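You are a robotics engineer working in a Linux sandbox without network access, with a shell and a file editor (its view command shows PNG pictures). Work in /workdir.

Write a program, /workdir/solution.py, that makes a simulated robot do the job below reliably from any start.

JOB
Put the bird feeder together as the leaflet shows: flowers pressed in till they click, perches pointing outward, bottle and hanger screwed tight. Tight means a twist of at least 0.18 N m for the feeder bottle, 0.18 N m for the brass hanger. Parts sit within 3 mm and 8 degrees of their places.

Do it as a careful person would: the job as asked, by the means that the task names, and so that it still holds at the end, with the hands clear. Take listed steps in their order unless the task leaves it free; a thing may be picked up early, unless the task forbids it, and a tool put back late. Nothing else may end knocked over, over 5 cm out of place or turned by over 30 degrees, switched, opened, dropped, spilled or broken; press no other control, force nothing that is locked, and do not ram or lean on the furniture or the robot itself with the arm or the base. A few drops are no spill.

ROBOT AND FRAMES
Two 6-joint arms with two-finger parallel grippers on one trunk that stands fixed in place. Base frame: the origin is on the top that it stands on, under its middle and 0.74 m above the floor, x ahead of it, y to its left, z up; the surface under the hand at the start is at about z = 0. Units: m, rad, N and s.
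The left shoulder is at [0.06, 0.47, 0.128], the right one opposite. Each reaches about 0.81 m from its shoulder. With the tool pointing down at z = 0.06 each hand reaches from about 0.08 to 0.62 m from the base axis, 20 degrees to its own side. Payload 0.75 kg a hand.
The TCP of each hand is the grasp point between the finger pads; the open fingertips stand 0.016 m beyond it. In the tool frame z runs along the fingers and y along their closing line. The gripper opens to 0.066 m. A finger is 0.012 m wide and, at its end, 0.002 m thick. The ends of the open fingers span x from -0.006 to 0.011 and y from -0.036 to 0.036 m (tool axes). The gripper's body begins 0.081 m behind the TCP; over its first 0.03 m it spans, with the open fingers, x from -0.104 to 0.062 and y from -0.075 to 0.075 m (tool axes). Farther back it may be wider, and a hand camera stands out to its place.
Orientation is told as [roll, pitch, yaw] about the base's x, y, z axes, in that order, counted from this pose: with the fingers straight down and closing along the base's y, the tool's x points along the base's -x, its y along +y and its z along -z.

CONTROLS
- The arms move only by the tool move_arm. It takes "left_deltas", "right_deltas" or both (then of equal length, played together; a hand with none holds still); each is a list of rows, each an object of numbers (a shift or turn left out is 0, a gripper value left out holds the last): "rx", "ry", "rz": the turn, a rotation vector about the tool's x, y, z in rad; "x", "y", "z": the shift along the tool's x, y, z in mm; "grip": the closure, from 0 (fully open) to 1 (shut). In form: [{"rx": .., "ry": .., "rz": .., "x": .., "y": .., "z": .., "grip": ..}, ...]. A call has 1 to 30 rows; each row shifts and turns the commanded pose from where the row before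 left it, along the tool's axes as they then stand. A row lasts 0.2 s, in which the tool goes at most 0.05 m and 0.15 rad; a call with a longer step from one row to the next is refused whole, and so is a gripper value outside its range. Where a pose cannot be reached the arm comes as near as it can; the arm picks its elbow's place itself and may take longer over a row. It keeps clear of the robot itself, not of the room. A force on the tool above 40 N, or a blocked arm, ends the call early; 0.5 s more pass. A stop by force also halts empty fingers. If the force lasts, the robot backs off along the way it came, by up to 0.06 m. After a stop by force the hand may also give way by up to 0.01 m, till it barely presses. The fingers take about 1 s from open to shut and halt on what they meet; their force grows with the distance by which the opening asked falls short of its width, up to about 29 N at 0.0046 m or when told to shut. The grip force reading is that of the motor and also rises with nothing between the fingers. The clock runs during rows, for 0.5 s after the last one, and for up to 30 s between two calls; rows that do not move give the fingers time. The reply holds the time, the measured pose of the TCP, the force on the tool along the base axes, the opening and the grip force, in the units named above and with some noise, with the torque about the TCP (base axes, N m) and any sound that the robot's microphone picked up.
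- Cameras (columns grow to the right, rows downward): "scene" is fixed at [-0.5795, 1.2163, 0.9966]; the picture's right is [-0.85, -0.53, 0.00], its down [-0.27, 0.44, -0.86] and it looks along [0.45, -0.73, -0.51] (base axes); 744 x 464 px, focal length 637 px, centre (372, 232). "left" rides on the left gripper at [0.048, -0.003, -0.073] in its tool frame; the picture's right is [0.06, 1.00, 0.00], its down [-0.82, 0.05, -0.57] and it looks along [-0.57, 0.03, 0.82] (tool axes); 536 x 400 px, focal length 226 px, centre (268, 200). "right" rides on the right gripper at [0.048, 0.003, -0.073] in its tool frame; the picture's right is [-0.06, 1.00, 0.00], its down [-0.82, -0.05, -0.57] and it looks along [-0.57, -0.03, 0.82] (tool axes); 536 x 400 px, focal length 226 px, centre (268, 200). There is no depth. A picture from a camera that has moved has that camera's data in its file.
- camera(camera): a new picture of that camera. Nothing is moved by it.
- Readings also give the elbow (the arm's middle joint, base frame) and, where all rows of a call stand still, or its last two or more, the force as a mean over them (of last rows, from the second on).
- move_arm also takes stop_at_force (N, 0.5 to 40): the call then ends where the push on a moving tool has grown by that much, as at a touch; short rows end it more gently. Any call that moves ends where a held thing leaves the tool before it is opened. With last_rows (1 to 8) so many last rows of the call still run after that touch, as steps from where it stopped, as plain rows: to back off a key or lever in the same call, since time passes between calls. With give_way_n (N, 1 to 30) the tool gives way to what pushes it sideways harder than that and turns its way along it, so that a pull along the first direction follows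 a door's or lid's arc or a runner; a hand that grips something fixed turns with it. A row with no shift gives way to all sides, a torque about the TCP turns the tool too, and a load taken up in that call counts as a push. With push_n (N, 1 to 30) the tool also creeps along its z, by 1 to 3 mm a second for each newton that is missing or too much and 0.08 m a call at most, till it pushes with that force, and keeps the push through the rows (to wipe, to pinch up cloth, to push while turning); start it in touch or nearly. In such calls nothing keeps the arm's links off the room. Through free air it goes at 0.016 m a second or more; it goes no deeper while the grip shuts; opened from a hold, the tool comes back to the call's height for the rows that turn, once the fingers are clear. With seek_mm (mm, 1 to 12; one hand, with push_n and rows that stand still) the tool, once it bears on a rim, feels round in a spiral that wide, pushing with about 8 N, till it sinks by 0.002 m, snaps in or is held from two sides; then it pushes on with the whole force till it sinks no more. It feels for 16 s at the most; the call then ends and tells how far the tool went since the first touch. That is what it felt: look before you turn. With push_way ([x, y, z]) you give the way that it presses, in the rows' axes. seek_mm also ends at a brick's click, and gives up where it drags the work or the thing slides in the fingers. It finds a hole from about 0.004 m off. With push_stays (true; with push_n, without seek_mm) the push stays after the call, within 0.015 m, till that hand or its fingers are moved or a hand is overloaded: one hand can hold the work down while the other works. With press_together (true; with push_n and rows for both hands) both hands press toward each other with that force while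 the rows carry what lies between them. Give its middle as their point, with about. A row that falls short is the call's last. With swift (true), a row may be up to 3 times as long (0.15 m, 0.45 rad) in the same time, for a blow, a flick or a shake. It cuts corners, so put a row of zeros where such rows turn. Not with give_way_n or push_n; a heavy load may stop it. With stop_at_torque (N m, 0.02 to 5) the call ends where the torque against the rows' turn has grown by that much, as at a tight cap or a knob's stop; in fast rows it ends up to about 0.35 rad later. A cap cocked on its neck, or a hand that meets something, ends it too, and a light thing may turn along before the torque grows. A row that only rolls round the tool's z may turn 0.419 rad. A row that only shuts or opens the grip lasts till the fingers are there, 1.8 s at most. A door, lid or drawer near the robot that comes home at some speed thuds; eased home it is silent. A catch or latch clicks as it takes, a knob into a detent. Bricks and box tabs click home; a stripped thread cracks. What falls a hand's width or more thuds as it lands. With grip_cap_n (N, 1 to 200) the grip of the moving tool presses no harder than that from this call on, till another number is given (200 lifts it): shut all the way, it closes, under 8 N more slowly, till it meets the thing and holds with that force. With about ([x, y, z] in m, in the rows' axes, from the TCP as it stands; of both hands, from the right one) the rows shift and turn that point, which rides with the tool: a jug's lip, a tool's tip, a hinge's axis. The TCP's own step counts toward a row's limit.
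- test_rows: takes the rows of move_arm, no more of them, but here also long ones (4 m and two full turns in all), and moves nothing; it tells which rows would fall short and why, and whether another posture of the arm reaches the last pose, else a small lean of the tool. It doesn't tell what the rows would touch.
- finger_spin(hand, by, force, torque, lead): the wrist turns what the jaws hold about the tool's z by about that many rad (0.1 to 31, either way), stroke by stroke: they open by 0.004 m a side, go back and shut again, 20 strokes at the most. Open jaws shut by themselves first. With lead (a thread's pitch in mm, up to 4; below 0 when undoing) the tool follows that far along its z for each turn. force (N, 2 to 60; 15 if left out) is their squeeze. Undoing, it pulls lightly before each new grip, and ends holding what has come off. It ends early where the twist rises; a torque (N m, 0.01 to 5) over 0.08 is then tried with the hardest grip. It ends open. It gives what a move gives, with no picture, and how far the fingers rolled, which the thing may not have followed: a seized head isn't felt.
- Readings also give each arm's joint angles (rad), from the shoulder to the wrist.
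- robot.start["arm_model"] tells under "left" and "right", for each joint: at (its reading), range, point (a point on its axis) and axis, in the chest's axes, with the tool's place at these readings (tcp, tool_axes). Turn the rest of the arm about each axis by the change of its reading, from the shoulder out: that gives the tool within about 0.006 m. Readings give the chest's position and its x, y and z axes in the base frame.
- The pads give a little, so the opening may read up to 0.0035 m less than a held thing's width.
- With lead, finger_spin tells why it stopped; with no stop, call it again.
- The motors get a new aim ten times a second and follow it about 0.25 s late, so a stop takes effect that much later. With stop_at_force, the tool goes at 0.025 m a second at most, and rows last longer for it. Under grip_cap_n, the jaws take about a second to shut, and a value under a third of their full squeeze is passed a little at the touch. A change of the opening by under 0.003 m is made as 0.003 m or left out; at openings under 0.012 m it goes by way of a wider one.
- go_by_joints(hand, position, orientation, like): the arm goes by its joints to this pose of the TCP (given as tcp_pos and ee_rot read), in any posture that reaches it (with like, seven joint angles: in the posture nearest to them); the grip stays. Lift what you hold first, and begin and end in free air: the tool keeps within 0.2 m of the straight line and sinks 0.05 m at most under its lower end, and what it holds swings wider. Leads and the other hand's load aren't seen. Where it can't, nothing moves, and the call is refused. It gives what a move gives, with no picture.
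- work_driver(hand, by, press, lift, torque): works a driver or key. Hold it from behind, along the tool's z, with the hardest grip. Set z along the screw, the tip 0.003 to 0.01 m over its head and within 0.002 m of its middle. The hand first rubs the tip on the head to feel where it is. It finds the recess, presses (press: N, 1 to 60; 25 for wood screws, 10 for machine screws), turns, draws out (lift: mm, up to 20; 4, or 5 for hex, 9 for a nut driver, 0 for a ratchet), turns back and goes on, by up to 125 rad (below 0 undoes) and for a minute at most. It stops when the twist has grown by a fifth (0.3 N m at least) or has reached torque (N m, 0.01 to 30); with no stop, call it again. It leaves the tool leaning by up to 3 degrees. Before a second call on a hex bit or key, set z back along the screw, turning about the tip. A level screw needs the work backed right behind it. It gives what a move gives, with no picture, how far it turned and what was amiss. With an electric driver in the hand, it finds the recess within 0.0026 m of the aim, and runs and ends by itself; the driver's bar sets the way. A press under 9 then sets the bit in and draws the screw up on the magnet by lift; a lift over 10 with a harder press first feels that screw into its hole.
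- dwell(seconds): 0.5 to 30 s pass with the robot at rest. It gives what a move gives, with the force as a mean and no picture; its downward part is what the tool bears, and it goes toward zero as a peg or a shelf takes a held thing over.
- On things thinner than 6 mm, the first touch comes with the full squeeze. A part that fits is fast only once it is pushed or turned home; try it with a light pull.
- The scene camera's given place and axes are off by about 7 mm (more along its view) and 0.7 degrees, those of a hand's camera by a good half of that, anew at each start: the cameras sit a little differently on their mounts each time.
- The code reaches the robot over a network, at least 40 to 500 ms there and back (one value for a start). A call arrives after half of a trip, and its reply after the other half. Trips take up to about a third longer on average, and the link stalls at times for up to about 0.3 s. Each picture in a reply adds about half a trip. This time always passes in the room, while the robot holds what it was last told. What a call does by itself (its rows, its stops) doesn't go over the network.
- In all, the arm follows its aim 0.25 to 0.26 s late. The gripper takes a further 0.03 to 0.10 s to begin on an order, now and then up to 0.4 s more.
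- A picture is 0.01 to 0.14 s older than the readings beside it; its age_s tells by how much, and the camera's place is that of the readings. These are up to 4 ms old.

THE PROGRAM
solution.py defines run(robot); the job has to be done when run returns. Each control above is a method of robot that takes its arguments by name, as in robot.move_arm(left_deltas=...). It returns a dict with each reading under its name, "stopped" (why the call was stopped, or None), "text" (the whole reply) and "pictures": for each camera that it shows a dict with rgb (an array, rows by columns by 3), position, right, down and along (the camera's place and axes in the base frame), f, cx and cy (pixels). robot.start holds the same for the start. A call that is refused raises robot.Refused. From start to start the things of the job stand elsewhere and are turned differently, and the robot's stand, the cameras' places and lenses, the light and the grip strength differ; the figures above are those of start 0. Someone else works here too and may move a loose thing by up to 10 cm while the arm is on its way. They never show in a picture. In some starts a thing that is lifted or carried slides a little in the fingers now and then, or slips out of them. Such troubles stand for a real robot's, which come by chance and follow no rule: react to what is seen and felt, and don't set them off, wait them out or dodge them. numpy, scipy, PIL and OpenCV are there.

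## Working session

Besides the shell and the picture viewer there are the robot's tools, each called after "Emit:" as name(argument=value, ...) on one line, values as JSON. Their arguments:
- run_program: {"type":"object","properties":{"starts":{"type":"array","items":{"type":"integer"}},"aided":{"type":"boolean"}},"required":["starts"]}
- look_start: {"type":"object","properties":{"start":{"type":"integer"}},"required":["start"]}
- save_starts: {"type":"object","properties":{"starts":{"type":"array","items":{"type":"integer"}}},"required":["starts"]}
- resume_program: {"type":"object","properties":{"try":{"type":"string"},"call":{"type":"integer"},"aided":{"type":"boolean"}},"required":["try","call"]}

Start 0 reads:
t: 0.0
left_tcp_pos: [0.3402, 0.0979, 0.2187]
left_ee_rot: [0.01, 0.007, 0.0]
left_ft_force: [0.1, 0.2, -0.2]
left_torque: [0.03, -0.01, 0.03]
left_opening: 0.0661
left_grasp_force: 0.0
left_joint angles: [0.925, 0.396, 0.0, 1.052, 0.0, 1.707, 0.923]
left_elbow: [0.163, 0.334, 0.382]
right_tcp_pos: [0.3501, -0.2289, 0.2203]
right_ee_rot: [-0.007, 0.009, 0.002]
right_ft_force: [0.2, 0.8, 1.0]
right_torque: [-0.04, 0.02, -0.01]
right_opening: 0.0661
right_grasp_force: 0.0
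right_joint angles: [0.693, 0.068, 0.0, 1.515, 0.0, 1.571, 0.689]
right_elbow: [0.121, -0.419, 0.423]
chest position: [0.0001, 0.0001, 0.1279]
chest axes: [[1.0, 0.0, 0.0], [0.0, 1.0, 0.0], [0.0, 0.0, 1.0]]
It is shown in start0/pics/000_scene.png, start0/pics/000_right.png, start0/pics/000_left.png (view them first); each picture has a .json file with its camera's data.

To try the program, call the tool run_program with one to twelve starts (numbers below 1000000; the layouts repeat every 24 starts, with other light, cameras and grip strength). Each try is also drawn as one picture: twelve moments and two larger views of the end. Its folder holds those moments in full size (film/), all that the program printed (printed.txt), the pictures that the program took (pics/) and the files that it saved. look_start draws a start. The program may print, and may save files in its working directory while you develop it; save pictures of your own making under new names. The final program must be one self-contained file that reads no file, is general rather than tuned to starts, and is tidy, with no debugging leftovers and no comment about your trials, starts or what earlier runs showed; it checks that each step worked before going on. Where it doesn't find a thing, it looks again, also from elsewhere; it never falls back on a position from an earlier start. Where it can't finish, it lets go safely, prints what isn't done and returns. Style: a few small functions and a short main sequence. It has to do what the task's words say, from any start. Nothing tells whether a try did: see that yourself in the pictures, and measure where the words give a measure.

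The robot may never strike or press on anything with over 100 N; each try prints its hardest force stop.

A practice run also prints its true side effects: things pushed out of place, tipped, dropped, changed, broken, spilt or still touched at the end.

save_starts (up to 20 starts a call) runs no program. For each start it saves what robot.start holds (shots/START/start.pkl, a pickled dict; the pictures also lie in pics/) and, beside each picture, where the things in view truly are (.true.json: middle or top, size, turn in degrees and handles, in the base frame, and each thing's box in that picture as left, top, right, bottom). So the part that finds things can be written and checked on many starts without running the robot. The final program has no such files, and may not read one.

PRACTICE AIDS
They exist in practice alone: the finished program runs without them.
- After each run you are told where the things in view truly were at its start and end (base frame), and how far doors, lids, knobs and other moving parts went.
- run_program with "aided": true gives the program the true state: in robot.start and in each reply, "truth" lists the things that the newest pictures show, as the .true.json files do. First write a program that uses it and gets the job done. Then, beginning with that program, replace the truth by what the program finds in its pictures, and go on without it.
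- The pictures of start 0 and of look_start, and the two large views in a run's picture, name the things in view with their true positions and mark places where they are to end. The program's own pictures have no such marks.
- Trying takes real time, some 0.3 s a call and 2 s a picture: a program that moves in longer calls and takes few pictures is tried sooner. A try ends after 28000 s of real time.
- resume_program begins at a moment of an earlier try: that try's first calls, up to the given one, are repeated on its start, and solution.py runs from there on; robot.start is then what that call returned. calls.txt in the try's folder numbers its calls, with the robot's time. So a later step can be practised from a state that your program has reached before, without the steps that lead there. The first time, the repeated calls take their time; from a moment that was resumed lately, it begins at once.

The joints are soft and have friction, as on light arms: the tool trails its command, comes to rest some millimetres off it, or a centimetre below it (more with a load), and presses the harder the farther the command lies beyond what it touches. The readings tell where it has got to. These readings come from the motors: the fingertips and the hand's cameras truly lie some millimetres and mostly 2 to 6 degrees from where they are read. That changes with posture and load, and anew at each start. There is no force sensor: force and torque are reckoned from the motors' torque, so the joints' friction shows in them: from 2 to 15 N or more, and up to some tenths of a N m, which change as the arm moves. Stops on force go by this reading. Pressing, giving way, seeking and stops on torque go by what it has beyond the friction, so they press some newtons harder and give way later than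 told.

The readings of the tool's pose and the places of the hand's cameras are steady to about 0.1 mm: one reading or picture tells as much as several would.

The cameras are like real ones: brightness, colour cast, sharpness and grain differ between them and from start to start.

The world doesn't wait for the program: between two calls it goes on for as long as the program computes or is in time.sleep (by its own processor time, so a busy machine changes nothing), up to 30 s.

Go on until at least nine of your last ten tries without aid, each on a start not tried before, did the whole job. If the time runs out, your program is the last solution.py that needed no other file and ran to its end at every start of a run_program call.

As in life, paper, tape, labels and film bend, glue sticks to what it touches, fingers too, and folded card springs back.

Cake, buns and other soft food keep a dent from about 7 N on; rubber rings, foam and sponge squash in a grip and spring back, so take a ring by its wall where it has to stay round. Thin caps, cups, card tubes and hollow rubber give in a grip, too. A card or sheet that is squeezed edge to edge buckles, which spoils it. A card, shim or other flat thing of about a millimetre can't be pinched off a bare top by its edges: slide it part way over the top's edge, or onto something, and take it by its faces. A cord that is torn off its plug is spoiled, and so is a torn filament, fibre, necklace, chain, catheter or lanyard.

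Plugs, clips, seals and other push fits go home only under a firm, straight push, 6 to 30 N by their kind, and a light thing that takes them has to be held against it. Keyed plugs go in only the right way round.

```bash
cd /workdir; ls -laR . | head -50; cat start0/pics/*.json; nproc; free -g; python3 -c "import numpy, scipy, cv2, PIL; print(numpy.__version__, scipy.__version__, cv2.__version__, PIL.__version__)"
```

```text
.:
total 16
drwxr-xr-x  4 agent agent 4096 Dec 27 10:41 .
drwxr-xr-x 22 root  root  4096 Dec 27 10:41 ..
drwxr-xr-x  2 agent agent 4096 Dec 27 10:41 pics
drwxr-xr-x  3 agent agent 4096 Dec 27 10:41 start0

./pics:
total 8
drwxr-xr-x 2 agent agent 4096 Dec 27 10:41 .
drwxr-xr-x 4 agent agent 4096 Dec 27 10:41 ..

./start0:
total 12
drwxr-xr-x 3 agent agent 4096 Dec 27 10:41 .
drwxr-xr-x 4 agent agent 4096 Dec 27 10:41 ..
drwxr-xr-x 2 agent agent 4096 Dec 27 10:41 pics

./start0/pics:
total 1016
drwxr-xr-x 2 agent agent   4096 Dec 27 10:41 .
drwxr-xr-x 3 agent agent   4096 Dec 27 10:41 ..
-rw-r--r-- 1 agent agent    195 Jan  1  1970 000_left.json
-rw-r--r-- 1 agent agent 322981 Jan  1  1970 000_left.png
-rw-r--r-- 1 agent agent    199 Jan  1  1970 000_right.json
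-rw-r--r-- 1 agent agent 242025 Jan  1  1970 000_right.png
-rw-r--r-- 1 agent agent    200 Jan  1  1970 000_scene.json
-rw-r--r-- 1 agent agent 448051 Jan  1  1970 000_scene.png
{"position": [0.293, 0.0948, 0.292], "right": [-0.0584, 0.9982, 0.0107], "down": [0.8225, 0.042, 0.5672], "along": [0.5657, 0.0419, -0.8236], "f": 225.9, "cx": 268.0, "cy": 200.0, "age_s": 0.039}{"position": [0.3035, -0.2257, 0.2938], "right": [0.0585, 0.9982, -0.0083], "down": [0.8232, -0.0435, 0.566], "along": [0.5647, -0.0399, -0.8243], "f": 225.9, "cx": 268.0, "cy": 200.0, "age_s": 0.04}{"position": [-0.5795, 1.2163, 0.9966], "right": [-0.8484, -0.5294, 0.0], "down": [-0.2725, 0.4368, -0.8573], "along": [0.4538, -0.7273, -0.5148], "f": 637.4, "cx": 372.0, "cy": 232.0, "age_s": 0.035}2
               total        used        free      shared  buff/cache   available
Mem:               3           0           3           0           0           3
Swap:              0           0           0
2.3.5 1.16.1 4.12.0 12.3.0
```

View /workdir/start0/pics/000_scene.png

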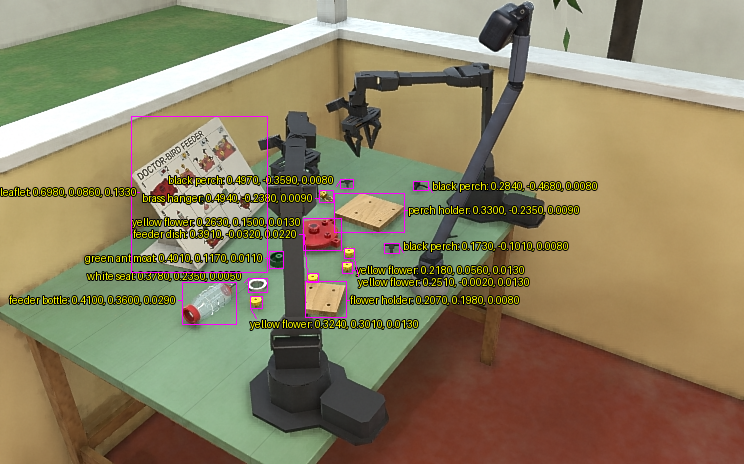

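View /workdir/start0/pics/000_right.png

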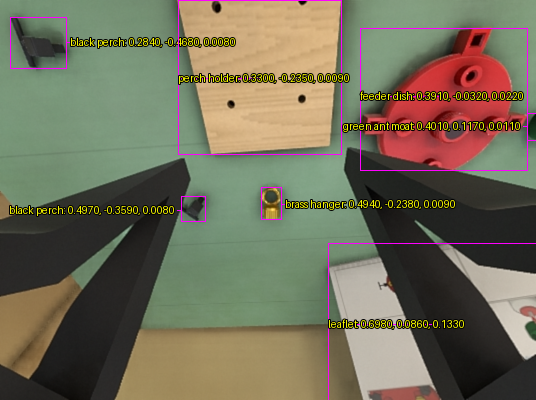

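View /workdir/start0/pics/000_left.png

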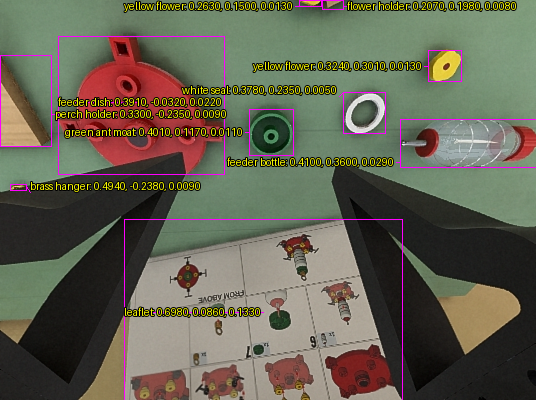

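Emit:
save_starts(starts=[0,1,2,3,4,5,6,7,8,9,10,11])

```text
shots/0: start.pkl, pics/000_scene.true.json, pics/000_right.true.json, pics/000_left.true.json
shots/1: start.pkl, pics/000_scene.true.json, pics/000_right.true.json, pics/000_left.true.json
shots/2: start.pkl, pics/000_scene.true.json, pics/000_right.true.json, pics/000_left.true.json
shots/3: start.pkl, pics/000_scene.true.json, pics/000_right.true.json, pics/000_left.true.json
shots/4: start.pkl, pics/000_scene.true.json, pics/000_right.true.json, pics/000_left.true.json
shots/5: start.pkl, pics/000_scene.true.json, pics/000_right.true.json, pics/000_left.true.json
shots/6: start.pkl, pics/000_scene.true.json, pics/000_right.true.json, pics/000_left.true.json
shots/7: start.pkl, pics/000_scene.true.json, pics/000_right.true.json, pics/000_left.true.json
shots/8: start.pkl, pics/000_scene.true.json, pics/000_right.true.json, pics/000_left.true.json
shots/9: start.pkl, pics/000_scene.true.json, pics/000_right.true.json, pics/000_left.true.json
shots/10: start.pkl, pics/000_scene.true.json, pics/000_right.true.json, pics/000_left.true.json
shots/11: start.pkl, pics/000_scene.true.json, pics/000_right.true.json, pics/000_left.true.json
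```

Emit:
look_start(start=1)

```text
t: 0.0
left_tcp_pos: [0.341, 0.0965, 0.2187]
left_ee_rot: [0.011, 0.009, 0.0]
left_ft_force: [0.2, -0.3, 0.3]
left_torque: [0.01, 0.06, 0.0]
left_opening: 0.066
left_grasp_force: 0.0
left_joint angles: [0.925, 0.403, 0.0, 1.042, 0.002, 1.71, 0.925]
left_elbow: [0.164, 0.3321, 0.381]
right_tcp_pos: [0.3144, -0.1636, 0.2808]
right_ee_rot: [-0.009, 0.007, 0.002]
right_ft_force: [-0.4, 0.7, 0.2]
right_torque: [0.0, 0.02, -0.02]
right_opening: 0.066
right_grasp_force: 0.1
right_joint angles: [0.878, 0.166, 0.0, 1.183, 0.0, 1.805, 0.876]
right_elbow: [0.1289, -0.3872, 0.414]
chest position: [-0.0001, -0.0001, 0.1281]
chest axes: [[1.0, -0.0002, 0.0], [0.0002, 1.0, 0.0], [0.0, 0.0, 1.0]]
pictures: runs/002_start1/pics/000_scene.png, runs/002_start1/pics/000_right.png, runs/002_start1/pics/000_left.png
```

```bash
cd /workdir; ls -R shots/0; cat shots/0/pics/000_scene.true.json; echo; python3 -c "
import pickle
d=pickle.load(open('shots/0/start.pkl','rb'))
for k,v in d.items():
    if k=='pictures':
        for c,p in v.items(): print(c,{a:(b if a!='rgb' else b.shape) for a,b in p.items()})
    else: print(k,':',v)
"
```

```text
shots/0:
pics
start.pkl

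shots/0/pics:
000_left.json
000_left.png
000_left.true.json
000_right.json
000_right.png
000_right.true.json
000_scene.json
000_scene.png
000_scene.true.json
{"time_s": 0.0, "things": [{"name": "feeder dish", "centre": [0.391, -0.032, 0.022], "size": [0.178, 0.178, 0.044], "yaw": 87.0, "tilt": 0, "foot_top_z": [0.0, 0.044], "box": [303, 218, 341, 250]}, {"name": "black perch", "centre": [0.173, -0.101, 0.008], "size": [0.045, 0.044, 0.029], "yaw": -60.0, "tilt": 26, "foot_top_z": [-0.015, 0.031], "box": [384, 243, 399, 253]}, {"name": "black perch", "centre": [0.284, -0.468, 0.008], "size": [0.045, 0.044, 0.029], "yaw": -101.0, "tilt": 26, "foot_top_z": [-0.015, 0.031], "box": [413, 181, 428, 190]}, {"name": "black perch", "centre": [0.497, -0.359, 0.008], "size": [0.045, 0.044, 0.029], "yaw": -51.0, "tilt": 26, "foot_top_z": [-0.015, 0.031], "box": [340, 179, 353, 188]}, {"name": "white seal", "centre": [0.378, 0.235, 0.005], "size": [0.048, 0.048, 0.009], "yaw": -176.0, "tilt": 0, "foot_top_z": [0.0, 0.009], "box": [248, 278, 267, 292]}, {"name": "green ant moat", "centre": [0.401, 0.117, 0.011], "size": [0.054, 0.054, 0.021], "yaw": 24.0, "tilt": 0, "foot_top_z": [0.0, 0.021], "box": [269, 251, 283, 268]}, {"name": "yellow flower", "centre": [0.218, 0.056, 0.013], "size": [0.028, 0.028, 0.025], "yaw": 154.0, "tilt": 0, "foot_top_z": [0.0, 0.025], "box": [342, 262, 352, 273]}, {"name": "yellow flower", "centre": [0.251, -0.002, 0.013], "size": [0.028, 0.028, 0.025], "yaw": 140.0, "tilt": 0, "foot_top_z": [0.0, 0.025], "box": [344, 248, 354, 258]}, {"name": "yellow flower", "centre": [0.324, 0.301, 0.013], "size": [0.028, 0.028, 0.025], "yaw": 66.0, "tilt": 0, "foot_top_z": [0.0, 0.025], "box": [250, 296, 262, 308]}, {"name": "yellow flower", "centre": [0.263, 0.15, 0.013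], "size": [0.028, 0.028, 0.025], "yaw": -31.0, "tilt": 0, "foot_top_z": [0.0, 0.025], "box": [307, 273, 318, 282]}, {"name": "feeder bottle", "centre": [0.41, 0.36, 0.029], "size": [0.058, 0.058, 0.157], "yaw": 89.0, "tilt": 90, "foot_top_z": [0.0, 0.058], "box": [182, 282, 236, 324]}, {"name": "brass hanger", "centre": [0.494, -0.238, 0.009], "size": [0.029, 0.026, 0.046], "yaw": -93.0, "tilt": 108, "foot_top_z": [-0.01, 0.029], "box": [319, 190, 333, 202]}, {"name": "perch holder", "centre": [0.33, -0.235, 0.009], "size": [0.15, 0.16, 0.018], "yaw": -90.0, "tilt": 0, "foot_top_z": [0.0, 0.018], "box": [334, 193, 404, 232]}, {"name": "flower holder", "centre": [0.207, 0.198, 0.008], "size": [0.11, 0.11, 0.016], "yaw": -68.0, "tilt": 0, "foot_top_z": [0.0, 0.016], "box": [305, 281, 346, 317]}, {"name": "leaflet", "centre": [0.698, 0.086, 0.133], "size": [0.42, 0.193, 0.265], "yaw": -77.0, "tilt": 0, "foot_top_z": [0.0, 0.265], "box": [131, 116, 267, 272]}]}
stopped : None
text : t: 0.0
left_tcp_pos: [0.3402, 0.0979, 0.2187]
left_ee_rot: [0.01, 0.007, 0.0]
left_ft_force: [0.1, 0.2, -0.2]
left_torque: [0.03, -0.01, 0.03]
left_opening: 0.0661
left_grasp_force: 0.0
left_joint angles: [0.925, 0.396, 0.0, 1.052, 0.0, 1.707, 0.923]
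left_elbow: [0.163, 0.334, 0.382]
right_tcp_pos: [0.3501, -0.2289, 0.2203]
right_ee_rot: [-0.007, 0.009, 0.002]
right_ft_force: [0.2, 0.8, 1.0]
right_torque: [-0.04, 0.02, -0.01]
right_opening: 0.0661
right_grasp_force: 0.0
right_joint angles: [0.693, 0.068, 0.0, 1.515, 0.0, 1.571, 0.689]
right_elbow: [0.121, -0.419, 0.423]
chest position: [0.0001, 0.0001, 0.1279]
chest axes: [[1.0, 0.0, 0.0], [0.0, 1.0, 0.0], [0.0, 0.0, 1.0]]
t : 0.0
left_tcp_pos : [0.3402, 0.0979, 0.2187]
left_ee_rot : [0.01, 0.007, 0.0]
left_ft_force : [0.1, 0.2, -0.2]
left_torque : [0.03, -0.01, 0.03]
left_opening : 0.0661
left_grasp_force : 0.0
left_joint angles : [0.925, 0.396, 0.0, 1.052, 0.0, 1.707, 0.923]
left_elbow : [0.163, 0.334, 0.382]
right_tcp_pos : [0.3501, -0.2289, 0.2203]
right_ee_rot : [-0.007, 0.009, 0.002]
right_ft_force : [0.2, 0.8, 1.0]
right_torque : [-0.04, 0.02, -0.01]
right_opening : 0.0661
right_grasp_force : 0.0
right_joint angles : [0.693, 0.068, 0.0, 1.515, 0.0, 1.571, 0.689]
right_elbow : [0.121, -0.419, 0.423]
chest position : [0.0001, 0.0001, 0.1279]
chest axes : [[1.0, 0.0, 0.0], [0.0, 1.0, 0.0], [0.0, 0.0, 1.0]]
scene {'position': array([-0.5795,  1.2163,  0.9966]), 'right': array([-0.8484, -0.5294,  0.    ]), 'down': array([-0.2725,  0.4368, -0.8573]), 'along': array([ 0.4538, -0.7273, -0.5148]), 'f': 637.4, 'cx': 372.0, 'cy': 232.0, 'age_s': 0.035, 'rgb': (464, 744, 3)}
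right {'position': array([ 0.3035, -0.2257,  0.2938]), 'right': array([ 0.0585,  0.9982, -0.0083]), 'down': array([ 0.8232, -0.0435,  0.566 ]), 'along': array([ 0.5647, -0.0399, -0.8243]), 'f': 225.9, 'cx': 268.0, 'cy': 200.0, 'age_s': 0.04, 'rgb': (400, 536, 3)}
left {'position': array([0.293 , 0.0948, 0.292 ]), 'right': array([-0.0584,  0.9982,  0.0107]), 'down': array([0.8225, 0.042 , 0.5672]), 'along': array([ 0.5657,  0.0419, -0.8236]), 'f': 225.9, 'cx': 268.0, 'cy': 200.0, 'age_s': 0.039, 'rgb': (400, 536, 3)}
arm_model : {'left': {'at': [0.92485, 0.39567, 0.0, 1.05261, 0.00052, 1.70676, 0.92345], 'range': [[-3.05433, 3.05433], [-1.81514, 1.22173], [0.0, 0.0], [0.03491, 3.10669], [-3.05433, 3.05433], [-1.8326, 2.19911], [-3.05433, 3.05433]], 'point': [[0.06, 0.47, -0.048], [0.06, 0.47, 0.0], [0.06, 0.47, 0.0], [0.1627, 0.3338, 0.2539], [0.2822, 0.1753, 0.2783], [0.3419, 0.096, 0.2905], [0.341, 0.0971, 0.1858]], 'axis': [[0.0, 0.0, -1.0], [0.7986, 0.6019, 0.0], [0.0, 0.0, 0.0], [0.7986, 0.6019, 0.0], [-0.5974, 0.7926, -0.1222], [0.7986, 0.6019, -0.0005], [0.0085, -0.0105, 0.9999]], 'slides': [False, False, False, False, False, False, False], 'tcp': [0.3403, 0.0981, 0.0908], 'tool_axes': [[-1.0, 0.0006, 0.0077], [0.0007, 0.9999, 0.0105], [-0.0077, 0.0105, -0.9999]]}, 'right': {'at': [0.69307, 0.06772, 0.0, 1.5146, 0.0007, 1.57149, 0.6901], 'range': [[-3.05433, 3.05433], [-1.81514, 1.22173], [0.0, 0.0], [0.03491, 3.10669], [-3.05433, 3.05433], [-1.8326, 2.19911], [-3.05433, 3.05433]], 'point': [[0.06, -0.47, -0.048], [0.06, -0.47, 0.0], [0.06, -0.47, 0.0], [0.1213, -0.4191, 0.2953], [0.2752, -0.2913, 0.293], [0.3521, -0.2274, 0.2919], [0.3511, -0.2282, 0.1872]], 'axis': [[0.0, 0.0, 1.0], [-0.6389, 0.7693, 0.0], [0.0, 0.0, 0.0], [-0.6389, 0.7693, 0.0], [0.7693, 0.6388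, -0.0114], [-0.6389, 0.7693, 0.0007], [-0.0097, -0.0072, -0.9999]], 'slides': [False, False, False, False, False, False, False], 'tcp': [0.3502, -0.2289, 0.0922], 'tool_axes': [[-1.0, -0.0021, 0.009], [-0.0022, 1.0, -0.0072], [-0.009, -0.0072, -0.9999]]}}
```

View /workdir/runs/002_start1/pics/000_scene.png

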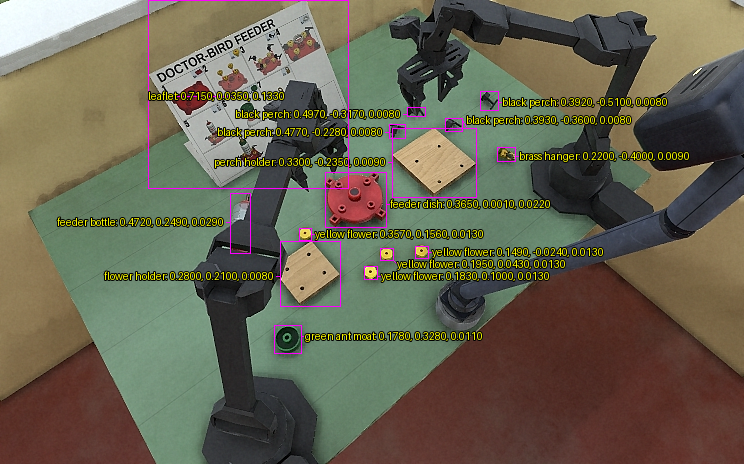

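Emit:
save_starts(starts=[12,13,14,15,16,17,18,19,20,21,22,23,24,25,26,27])

```text
shots/12: start.pkl, pics/000_scene.true.json, pics/000_right.true.json, pics/000_left.true.json
shots/13: start.pkl, pics/000_scene.true.json, pics/000_right.true.json, pics/000_left.true.json
shots/14: start.pkl, pics/000_scene.true.json, pics/000_right.true.json, pics/000_left.true.json
shots/15: start.pkl, pics/000_scene.true.json, pics/000_right.true.json, pics/000_left.true.json
shots/16: start.pkl, pics/000_scene.true.json, pics/000_right.true.json, pics/000_left.true.json
shots/17: start.pkl, pics/000_scene.true.json, pics/000_right.true.json, pics/000_left.true.json
shots/18: start.pkl, pics/000_scene.true.json, pics/000_right.true.json, pics/000_left.true.json
shots/19: start.pkl, pics/000_scene.true.json, pics/000_right.true.json, pics/000_left.true.json
shots/20: start.pkl, pics/000_scene.true.json, pics/000_right.true.json, pics/000_left.true.json
shots/21: start.pkl, pics/000_scene.true.json, pics/000_right.true.json, pics/000_left.true.json
shots/22: start.pkl, pics/000_scene.true.json, pics/000_right.true.json, pics/000_left.true.json
shots/23: start.pkl, pics/000_scene.true.json, pics/000_right.true.json, pics/000_left.true.json
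shots/24: start.pkl, pics/000_scene.true.json, pics/000_right.true.json, pics/000_left.true.json
shots/25: start.pkl, pics/000_scene.true.json, pics/000_right.true.json, pics/000_left.true.json
shots/26: start.pkl, pics/000_scene.true.json, pics/000_right.true.json, pics/000_left.true.json
shots/27: start.pkl, pics/000_scene.true.json, pics/000_right.true.json, pics/000_left.true.json
```

```bash
cd /workdir; cat > summ.py <<'E'
import json,glob,pickle,sys
import numpy as np
for s in range(28):
    th=[]
    for c in ['scene','left','right']:
        for t in json.load(open(f'shots/{s}/pics/000_{c}.true.json'))['things']:
            if not any(t['name']==u['name'] and t['centre']==u['centre'] for u in th): th.append(t)
    d=pickle.load(open(f'shots/{s}/start.pkl','rb'))
    p=d['pictures']
    print('==',s,len(th),'scene',p['scene']['position'],p['scene']['f'],p['scene']['rgb'].shape,'hand f',p['left']['f'],p['right']['f'],p['left']['rgb'].shape,'L',d['left_tcp_pos'],'R',d['right_tcp_pos'], d['chest position'])
    th.sort(key=lambda t:t['name'])
    print('; '.join(f"{t['name'].split()[-1] if 'holder' not in t['name'] else t['name'][0]+'H'} {int(t['centre'][0]*1000)},{int(t['centre'][1]*1000)} y{t['yaw']:.0f}"+(f" t{t['tilt']}" if t['tilt'] else '') for t in th))
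E
python3 summ.py
```

```text
== 0 15 scene [-0.5795  1.2163  0.9966] 637.4 (464, 744, 3) hand f 225.9 225.9 (400, 536, 3) L [0.3402, 0.0979, 0.2187] R [0.3501, -0.2289, 0.2203] [0.0001, 0.0001, 0.1279]
perch 173,-101 y-60 t26; perch 284,-468 y-101 t26; perch 497,-359 y-51 t26; hanger 494,-238 y-93 t108; bottle 410,360 y89 t90; dish 391,-32 y87; fH 207,198 y-68; moat 401,117 y24; leaflet 698,86 y-77; pH 330,-235 y-90; seal 378,235 y-176; flower 218,56 y154; flower 251,-2 y140; flower 324,301 y66; flower 263,150 y-31
== 1 16 scene [-0.1539  0.3612  0.9414] 444.9 (464, 744, 3) hand f 225.9 225.9 (400, 536, 3) L [0.341, 0.0965, 0.2187] R [0.3144, -0.1636, 0.2808] [-0.0001, -0.0001, 0.1281]
perch 392,-510 y-162 t26; perch 393,-360 y-83 t26; perch 477,-228 y-57 t26; perch 497,-317 y-106 t26; hanger 220,-400 y-49 t108; bottle 472,249 y142 t90; dish 365,1 y-76; fH 280,210 y-90; moat 178,328 y19; leaflet 715,35 y-89; pH 330,-235 y-90; seal 384,366 y18; flower 195,43 y-156; flower 183,100 y-51; flower 149,-24 y24; flower 357,156 y-129
== 2 16 scene [-0.3947  0.9023  1.4356] 637.4 (464, 744, 3) hand f 225.9 225.9 (400, 536, 3) L [0.3297, 0.2578, 0.2781] R [0.3409, -0.0966, 0.2186] [-0.0, -0.0001, 0.1281]
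perch 298,-396 y-59 t26; perch 117,-167 y13 t26; perch 526,-152 y-142 t26; perch 501,21 y111 t26; hanger 205,-334 y-3 t108; bottle 488,130 y-12 t90; dish 221,4 y85; fH 280,210 y-90; moat 488,373 y59; leaflet 718,37 y-86; pH 330,-235 y-90; seal 91,259 y-61; flower 375,-5 y-73; flower 429,234 y138; flower 239,403 y44; flower 372,44 y-95
== 3 14 scene [-0.1747  0.5674  1.0028] 576.4 (464, 744, 3) hand f 225.9 225.9 (400, 536, 3) L [0.3997, 0.5995, 0.2041] R [0.3735, -0.3669, 0.3042] [0.0, 0.0001, 0.128]
perch 530,-232 y113 t26; perch 452,-559 y-111 t26; perch 182,-372 y131 t26; perch 382,-26 y-35 t26; hanger 134,-291 y-163 t108; bottle 257,319 y105 t90; dish 159,-135 y12; moat 392,285 y-11; pH 330,-335 y-90; seal 547,47 y96; flower 314,-93 y11; flower 502,292 y77; flower 443,73 y126; flower 225,198 y164
== 4 16 scene [-0.3113  1.384   1.1359] 637.4 (464, 744, 3) hand f 225.9 225.9 (400, 536, 3) L [0.3435, 0.0863, 0.2193] R [0.321, -0.1501, 0.2438] [-0.0001, -0.0001, 0.1279]
perch 442,-406 y131 t26; perch 486,-184 y-87 t26; perch 140,-278 y37 t90; perch 343,-337 y-179 t90; hanger 203,-434 y11 t108; bottle 259,447 y41 t90; dish 308,-6 y-20; fH 359,264 y-114; moat 79,281 y-44; leaflet 712,75 y-98; pH 247,-254 y-66; seal 191,234 y-76; flower 435,194 y156 t180; flower 474,148 y33; flower 468,239 y49; flower 527,361 y-152
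== 5 16 scene [-0.3419  0.9826  1.529 ] 637.4 (464, 744, 3) hand f 225.9 225.9 (400, 536, 3) L [0.3293, 0.2591, 0.2208] R [0.3394, -0.1011, 0.2193] [-0.0001, -0.0002, 0.1281]
perch 545,-245 y-61 t26; perch 193,-156 y52 t90; perch 456,-81 y166 t26; perch 190,-318 y-138 t26; hanger 322,-386 y11 t108; bottle 466,489 y-35 t90; dish 452,100 y158; fH 280,310 y-90; moat 223,520 y120; leaflet 706,113 y-89; pH 306,-142 y-95; seal 411,330 y-112; flower 523,282 y-33; flower 106,214 y51; flower 269,131 y-159; flower 181,351 y87
== 6 16 scene [-0.108  -0.2872  1.4158] 637.4 (464, 744, 3) hand f 225.9 225.9 (400, 536, 3) L [0.3316, 0.1242, 0.2192] R [0.3203, -0.1519, 0.2199] [0.0, 0.0, 0.1279]
perch 218,-268 y-170 t26; perch 393,-32 y-39 t26; perch 472,-460 y-90 t26; perch 475,-161 y96 t26; hanger 141,-188 y105 t108; bottle 547,366 y-151 t90; dish 210,2 y61; fH 287,232 y-91; moat 253,417 y105; leaflet 685,-13 y-84; pH 333,-248 y-85; seal 345,392 y-45; flower 478,82 y135; flower 366,96 y-73; flower 400,204 y8 t180; flower 194,323 y-178
== 7 15 scene [-0.4057  0.4802  0.6728] 615.3 (464, 744, 3) hand f 225.9 225.9 (400, 536, 3) L [0.3208, 0.1514, 0.2768] R [0.3109, -0.1693, 0.268] [0.0, 0.0, 0.128]
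perch 170,-71 y74 t26; perch 163,13 y102 t26; perch 380,-450 y-117 t26; hanger 511,-253 y153 t108; bottle 414,152 y142 t90; dish 380,-55 y102; fH 280,160 y-90; moat 334,338 y68; leaflet 649,21 y-79; pH 330,-285 y-90; seal 518,350 y140; flower 167,151 y-170; flower 217,380 y-47; flower 216,286 y26; flower 376,254 y23
== 8 16 scene [0.0962 0.6029 0.8461] 427.8 (464, 744, 3) hand f 225.9 225.9 (400, 536, 3) L [0.2893, 0.0209, 0.2188] R [0.3953, -0.4696, 0.2173] [0.0001, -0.0001, 0.1279]
perch 64,-303 y108 t26; perch 170,-311 y-42 t90; perch 374,-441 y33 t26; perch 361,-74 y78 t26; hanger 538,-197 y-128 t108; bottle 41,279 y85 t90; dish 193,-70 y84; fH 230,160 y-90; moat 437,274 y-155; leaflet 624,74 y-88; pH 274,-282 y-90; seal 384,-2 y32; flower 155,275 y-78; flower 371,172 y-177; flower 53,85 y-93; flower 368,113 y-107
== 9 16 scene [-0.1135  0.782   1.0806] 625.5 (464, 744, 3) hand f 225.9 225.9 (400, 536, 3) L [0.3528, 0.225, 0.2203] R [0.3436, -0.0853, 0.2181] [0.0001, 0.0, 0.1282]
perch 396,-87 y-165 t8; perch 163,-31 y-24 t26; perch 547,-169 y179 t26; perch 278,-290 y25 t26; hanger 191,-206 y10 t108; bottle 66,246 y62 t90; dish 445,110 y-179; fH 280,260 y-90; moat 286,375 y-14; leaflet 737,20 y-91; pH 315,-110 y-96; seal 571,337 y70; flower 504,305 y-57; flower 164,47 y37; flower 414,252 y157; flower 266,23 y-179
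== 10 16 scene [-0.2873 -0.7257  1.0933] 637.4 (464, 744, 3) hand f 225.9 225.9 (400, 536, 3) L [0.3412, 0.0958, 0.2565] R [0.3144, -0.1641, 0.2743] [-0.0001, -0.0, 0.1281]
perch 130,-268 y-98 t26; perch 495,-170 y37 t26; perch 493,-280 y-10 t26; perch 489,-350 y-176 t26; hanger 266,-426 y9 t108; bottle 489,362 y-3 t90; dish 317,-55 y-80; fH 280,160 y-90; moat 318,406 y-52; leaflet 687,-100 y-98; pH 330,-285 y-90; seal 486,65 y-138; flower 81,212 y35; flower 103,74 y-39; flower 336,311 y106; flower 385,274 y105
== 11 15 scene [-0.2346 -0.7605  1.103 ] 610.7 (464, 744, 3) hand f 225.9 225.9 (400, 536, 3) L [0.3024, 0.2901, 0.3393] R [0.2874, -0.0416, 0.2184] [-0.0, -0.0001, 0.128]
perch 162,-284 y-91 t26; perch 170,-375 y-154 t26; perch 462,-147 y-103 t26; perch 314,-278 y0 t26; hanger 157,-201 y-45 t108; bottle 488,250 y173 t90; dish 405,62 y-5; fH 280,310 y-90; moat 201,520 y178; pH 330,-135 y-90; seal 407,574 y107; flower 405,480 y-173; flower 278,408 y138; flower 484,334 y-77; flower 119,336 y75
== 12 16 scene [-0.2704 -0.6795  1.188 ] 637.4 (464, 744, 3) hand f 225.9 225.9 (400, 536, 3) L [0.3201, 0.1516, 0.2197] R [0.3223, -0.1469, 0.22] [-0.0, 0.0002, 0.1281]
perch 326,-370 y-21 t26; perch 80,-113 y-158 t26; perch 132,-336 y149 t26; perch 420,-206 y45 t26; hanger 239,-432 y179 t108; bottle 364,464 y-155 t90; dish 325,48 y18; fH 230,260 y-90; moat 220,438 y-103; leaflet 590,-77 y-80; pH 280,-185 y-90; seal 76,170 y-57; flower 508,270 y-16; flower 426,259 y-114; flower 363,217 y21; flower 118,-12 y89
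== 13 15 scene [ 0.1667 -0.8577  0.6544] 515.0 (464, 744, 3) hand f 225.9 225.9 (400, 536, 3) L [0.3962, 0.4707, 0.2042] R [0.2992, -0.293, 0.3219] [-0.0002, 0.0, 0.128]
perch 150,-136 y-67 t26; perch 529,-294 y41 t26; perch 201,-472 y-116 t26; perch 159,-333 y-169 t26; hanger 403,-460 y-73 t108; bottle 552,185 y5 t90; dish 328,-96 y64; fH 355,122 y-97; moat 108,75 y-135; pH 330,-335 y-90; seal 375,317 y149; flower 213,136 y-137; flower 117,290 y-146; flower 263,192 y-175 t180; flower 497,-167 y91
== 14 16 scene [0.0983 0.7177 0.9584] 446.4 (464, 744, 3) hand f 225.9 225.9 (400, 536, 3) L [0.334, 0.2527, 0.2804] R [0.2868, -0.0438, 0.2703] [-0.0001, -0.0001, 0.128]
perch 427,-281 y10 t26; perch 151,-70 y154 t26; perch 452,-73 y144 t26; perch 309,-336 y62 t26; hanger 497,-233 y-81 t108; bottle 343,468 y150 t90; dish 412,80 y90; fH 280,310 y-90; moat 196,518 y-97; leaflet 695,196 y-97; pH 330,-135 y-90; seal 403,219 y76; flower 489,325 y161; flower 239,189 y-17; flower 184,398 y133; flower 426,326 y-99
== 15 16 scene [-0.3518 -0.6309  1.131 ] 637.4 (464, 744, 3) hand f 225.9 225.9 (400, 536, 3) L [0.3365, 0.1115, 0.2387] R [0.3298, -0.129, 0.2508] [0.0001, 0.0, 0.128]
perch 525,-138 y55 t26; perch 109,-248 y-29 t26; perch 144,-148 y-116 t26; perch 182,-299 y-76 t26; hanger 257,-441 y-46 t108; bottle 448,395 y-160 t90; dish 401,-2 y-3; fH 280,210 y-90; moat 514,174 y118; leaflet 689,53 y-93; pH 330,-235 y-90; seal 424,216 y-88; flower 386,134 y-75; flower 147,186 y-116; flower 423,282 y38; flower 443,183 y15 t57
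== 16 16 scene [-0.3002 -0.969   0.9359] 637.4 (464, 744, 3) hand f 225.9 225.9 (400, 536, 3) L [0.3301, 0.1281, 0.2195] R [0.339, -0.1018, 0.2185] [0.0002, -0.0001, 0.1279]
perch 166,16 y-5 t26; perch 563,-165 y-6 t26; perch 387,-489 y-4 t26; perch 195,-79 y67 t26; hanger 287,-407 y6 t108; bottle 401,459 y6 t90; dish 482,116 y-112; fH 280,210 y-90; moat 189,425 y76; leaflet 726,-37 y-90; pH 330,-235 y-90; seal 142,90 y136; flower 407,-100 y-83; flower 266,394 y-158; flower 484,366 y-143; flower 259,36 y40
== 17 15 scene [-0.188  -0.9024  1.026 ] 637.4 (464, 744, 3) hand f 225.9 225.9 (400, 536, 3) L [0.392, 0.4149, 0.2928] R [0.3959, -0.4704, 0.2039] [-0.0001, -0.0, 0.1279]
perch 491,-233 y168 t26; perch 367,-406 y172 t26; perch 194,77 y107 t26; perch 109,-135 y95 t26; hanger 99,-38 y-83 t108; bottle 531,365 y-71 t90; dish 354,14 y-163; fH 280,210 y-90; moat 191,432 y-16; pH 330,-235 y-90; seal 418,357 y-96; flower 393,158 y12; flower 504,-63 y-9; flower 222,362 y110; flower 498,242 y-55
== 18 15 scene [-0.5637 -1.1353  1.0248] 637.4 (464, 744, 3) hand f 225.9 225.9 (400, 536, 3) L [0.332, 0.1238, 0.2194] R [0.3249, -0.1403, 0.2197] [0.0001, 0.0004, 0.1281]
perch 478,-200 y-120 t26; perch 250,-89 y101 t26; perch 302,-404 y-84 t26; perch 107,41 y-138 t26; bottle 296,240 y-43 t90; dish 468,-18 y67; fH 187,173 y-79; moat 332,394 y-131; leaflet 719,-103 y-92; pH 330,-235 y-90; seal 374,307 y-83; flower 314,13 y154; flower 184,382 y53; flower 460,240 y-67; flower 244,-39 y-153
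== 19 16 scene [-0.2062 -0.7092  1.2076] 637.4 (464, 744, 3) hand f 225.9 225.9 (400, 536, 3) L [0.338, 0.1076, 0.2572] R [0.3595, -0.2145, 0.2198] [-0.0001, -0.0001, 0.128]
perch 306,-452 y174 t26; perch 270,-175 y-153 t26; perch 188,-127 y-87 t26; perch 525,-308 y37 t26; hanger 135,-237 y-61 t108; bottle 117,40 y80 t90; dish 451,-77 y-10; fH 280,110 y-90; moat 193,261 y98; leaflet 744,-83 y-90; pH 330,-335 y-90; seal 399,112 y76; flower 380,252 y29; flower 267,-37 y-175; flower 483,164 y-118; flower 302,239 y75
== 20 16 scene [-0.4019  0.848   1.5334] 637.4 (464, 744, 3) hand f 225.9 225.9 (400, 536, 3) L [0.3259, 0.1396, 0.2201] R [0.3273, -0.1348, 0.2195] [0.0, -0.0001, 0.1281]
perch 348,-298 y79; perch 182,92 y131 t26; perch 150,-335 y-91 t26; perch 225,-292 y-78 t26; hanger 341,-421 y3 t108; bottle 463,313 y15 t90; dish 480,-7 y-51; fH 280,210 y-90; moat 291,482 y-49; leaflet 741,21 y-89; pH 368,-229 y-86; seal 421,179 y-109; flower 301,77 y169; flower 289,-113 y136; flower 183,197 y-86; flower 424,184 y34 t57
== 21 16 scene [-0.0694  0.6065  0.9167] 504.8 (464, 744, 3) hand f 225.9 225.9 (400, 536, 3) L [0.3351, 0.1153, 0.2192] R [0.3622, -0.2095, 0.2205] [0.0001, 0.0001, 0.128]
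perch 477,-339 y5 t26; perch 84,-81 y132 t26; perch 313,-452 y-88 t26; perch 458,-210 y151 t26; hanger 142,-288 y29 t108; bottle 230,457 y92 t90; dish 402,-2 y-98; fH 280,210 y-90; moat 316,330 y130; leaflet 666,75 y-79; pH 330,-235 y-90; seal 411,157 y-120; flower 231,38 y69; flower 182,110 y67; flower 171,283 y31; flower 428,291 y-115
== 22 16 scene [-0.2595 -0.3238  0.7922] 542.3 (464, 744, 3) hand f 225.9 225.9 (400, 536, 3) L [0.2842, 0.3081, 0.3449] R [0.3506, -0.0544, 0.2176] [-0.0001, 0.0002, 0.1281]
perch 64,90 y-132 t26; perch 147,102 y-175 t26; perch 453,-144 y123 t26; perch 253,-236 y167 t90; hanger 98,-154 y31 t108; bottle 331,525 y-1 t90; dish 422,64 y169; fH 230,310 y-90; moat 203,491 y-83; leaflet 671,39 y-97; pH 280,-135 y-90; seal 243,196 y-157; flower 452,348 y86; flower 502,304 y-70; flower 327,366 y-138; flower 349,237 y-2
== 23 16 scene [-0.145   0.7683  1.2413] 637.4 (464, 744, 3) hand f 225.9 225.9 (400, 536, 3) L [0.3496, 0.2301, 0.2396] R [0.34, -0.0985, 0.244] [0.0001, 0.0001, 0.1279]
perch 470,-158 y-165 t26; perch 141,15 y-167 t26; perch 343,-307 y-123 t26; perch 106,-69 y-23 t26; hanger 495,-74 y104 t108; bottle 273,452 y-18 t90; dish 330,100 y-45; fH 280,310 y-90; moat 66,230 y-144; leaflet 665,134 y-95; pH 330,-135 y-90; seal 487,462 y-176; flower 444,325 y5; flower 156,102 y-112; flower 514,130 y-27; flower 499,234 y-73
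== 24 16 scene [ 0.3623 -0.8176  0.6962] 483.8 (464, 744, 3) hand f 225.9 225.9 (400, 536, 3) L [0.3331, 0.1207, 0.2196] R [0.3073, -0.1762, 0.2747] [-0.0002, -0.0001, 0.1281]
perch 173,-101 y-60 t26; perch 284,-468 y-101 t26; perch 74,-261 y134 t26; perch 497,-359 y-51 t26; hanger 494,-239 y-93 t108; bottle 410,360 y89 t90; dish 391,-32 y87; fH 207,198 y-68; moat 401,117 y24; leaflet 698,86 y-77; pH 330,-235 y-90; seal 378,235 y-176; flower 218,56 y154; flower 251,-2 y140; flower 324,301 y66; flower 263,150 y-31
== 25 16 scene [-0.3094 -0.7336  1.1673] 637.4 (464, 744, 3) hand f 225.9 225.9 (400, 536, 3) L [0.3383, 0.105, 0.2187] R [0.3714, -0.1929, 0.2201] [0.0, 0.0001, 0.128]
perch 392,-510 y-162 t26; perch 393,-360 y-83 t26; perch 477,-228 y-57 t26; perch 497,-317 y-106 t26; hanger 220,-400 y-49 t108; bottle 472,249 y142 t90; dish 365,1 y-76; fH 280,210 y-90; moat 178,328 y19; leaflet 715,35 y-89; pH 330,-235 y-90; seal 384,366 y18; flower 195,43 y-156; flower 183,100 y-51; flower 149,-24 y24; flower 357,156 y-129
== 26 16 scene [-0.1857  0.6282  1.2037] 637.4 (464, 744, 3) hand f 225.9 225.9 (400, 536, 3) L [0.4262, 0.2974, 0.22] R [0.3362, -0.1109, 0.219] [-0.0002, -0.0002, 0.1279]
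perch 298,-396 y-59 t26; perch 117,-167 y13 t26; perch 526,-152 y-142 t26; perch 501,21 y111 t26; hanger 205,-334 y-3 t108; bottle 488,130 y-12 t90; dish 221,4 y85; fH 280,210 y-90; moat 488,373 y59; leaflet 718,37 y-86; pH 330,-235 y-90; seal 91,259 y-61; flower 375,-5 y-73; flower 429,234 y138; flower 239,403 y44; flower 372,44 y-95
== 27 15 scene [-0.2901  1.3003  1.0795] 637.4 (464, 744, 3) hand f 225.9 225.9 (400, 536, 3) L [0.2894, 0.0217, 0.2183] R [0.3033, -0.2884, 0.3254] [-0.0, 0.0001, 0.1281]
perch 530,-232 y113 t26; perch 452,-559 y-111 t26; perch 182,-372 y131 t26; perch 382,-26 y-35 t26; hanger 134,-291 y-163 t108; bottle 257,319 y105 t90; dish 159,-135 y12; fH 280,110 y-90; moat 392,285 y-11; pH 330,-335 y-90; seal 547,47 y96; flower 314,-93 y11; flower 502,292 y77; flower 443,73 y126; flower 225,198 y164
```

```bash
cd /workdir; python3 - <<'E'
import pickle,cv2,numpy as np
ims=[]
for s in [8,12,7,14]:
    d=pickle.load(open(f'shots/{s}/start.pkl','rb'))
    ims.append(d['pictures']['scene']['rgb'])
im=np.vstack([np.hstack(ims[:2]),np.hstack(ims[2:])])
cv2.imwrite('v.png',im[...,::-1])
E
```

```text
(no output)
```

View /workdir/v.png

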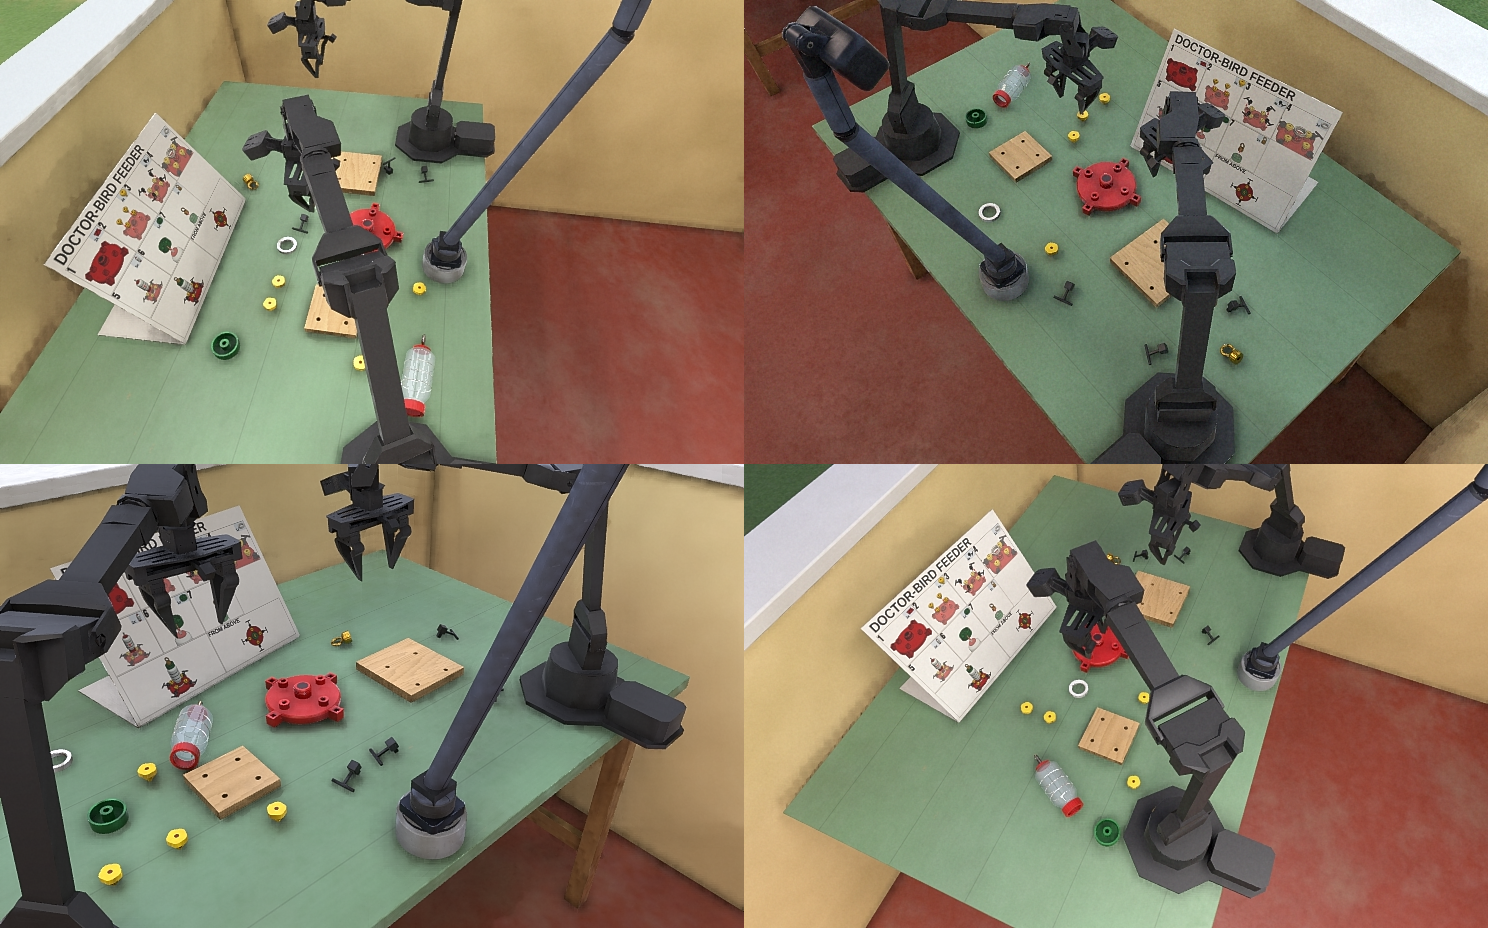

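```bash
mkdir -p /workdir/dev; cd /workdir; cat > dev/probe_base.py <<'E'
import numpy as np, pickle, time
from scipy.spatial.transform import Rotation as Rot
R0=np.diag([-1.,1.,-1.])
def rpy2R(rpy): return Rot.from_euler('xyz',rpy).as_matrix()@R0
def R2rpy(R): return Rot.from_matrix(R@R0.T).as_euler('xyz')
def ori(yaw=0,pitch=0,roll=0): return rpy2R(np.radians([roll,pitch,yaw]))
LOG=[]
class Arm:
    def __init__(s,robot,name):
        s.r=robot; s.n=name; s.read(robot.start); s.cp=s.p.copy(); s.cR=s.R.copy()
    def read(s,d):
        n=s.n; s.p=np.array(d[n+'_tcp_pos']); s.R=rpy2R(d[n+'_ee_rot']); s.F=np.array(d[n+'_ft_force']); s.q=np.array(d[n+'_joint angles']); s.last=d
    def rows(s,p,R,step=0.04,rstep=0.13,n=None):
        rv=Rot.from_matrix(s.cR.T@R).as_rotvec(); d=np.array(p)-s.cp
        n=n or max(1,int(np.ceil(max(np.linalg.norm(d)/step,np.linalg.norm(rv)/rstep))))
        out=[]; Rc=s.cR
        for i in range(n):
            t=Rc.T@d/n*1000
            out.append(dict(x=t[0],y=t[1],z=t[2],rx=rv[0]/n,ry=rv[1]/n,rz=rv[2]/n))
            Rc=Rc@Rot.from_rotvec(rv/n).as_matrix()
        return [{k:float(v) for k,v in r.items()} for r in out]
    def go(s,p,R=None,tag='',step=0.04,n=None,**kw):
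        R=s.cR if R is None else R
        rows=s.rows(p,R,step=step,n=n)
        for i in range(0,len(rows),30):
            d=s.r.move_arm(**{s.n+'_deltas':rows[i:i+30]},**kw)
        s.cp=np.array(p,float); s.cR=R; s.read(d); s.show(tag,d); return d
    def show(s,tag,d):
        print(f"{s.n[0]} {tag} t={d['t']:.1f} cmd",np.round(s.cp*1000,1),'err',np.round((s.p-s.cp)*1000,1),'rerr',np.round(np.degrees(Rot.from_matrix(s.R@s.cR.T).as_rotvec()),2),'F',s.F,'T',d[s.n+'_torque'],'op',d[s.n+'_opening'],d[s.n+'_grasp_force'],'q',s.q,d['stopped'],list(d.get('pictures',{})))
    def grip(s,g,**kw):
        d=s.r.move_arm(**{s.n+'_deltas':[dict(grip=g)]},**kw); s.read(d); s.show('grip',d); return d
    def pic(s,tag=''):
        d=s.r.camera(camera=s.n); LOG.append((tag,s.n,d)); return d
def dump():
    pickle.dump(LOG,open('log.pkl','wb'))
E
cat dev/probe_base.py > solution.py; cat >> solution.py <<'E'
def run(robot):
    L=Arm(robot,'left'); R=Arm(robot,'right')
    print(robot.start.keys())
    d=L.go([0.42,0.14,0.25],ori(13,-35),'a'); print(d['text']); print(d.keys())
    d=L.pic('leaf'); print(d['text']); print(d.keys())
    c=np.array([0.698,0.086,0]); a=np.radians(13); f=np.array([np.cos(a),np.sin(a),0]); l=np.array([-np.sin(a),np.cos(a),0])
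    for (u,z) in [(-0.08,0.27),(-0.135,0.19),(-0.18,0.12)]:
        for v in [0.15,0.05,-0.05]:
            L.go(c+f*u+l*v+[0,0,z],ori(13,-40),'leaf'); L.pic('leaf')
    L.go([0.42,0.3,0.25],ori(0,-20))
    R.go([0.42,-0.1,0.25],ori(13,-35))
    for (u,z) in [(-0.08,0.27),(-0.135,0.19),(-0.18,0.12)]:
        for v in [-0.05,-0.15]:
            R.go(c+f*u+l*v+[0,0,z],ori(13,-40),'leaf'); R.pic('leaf')
    dump()
E
```

```text
(no output)
```

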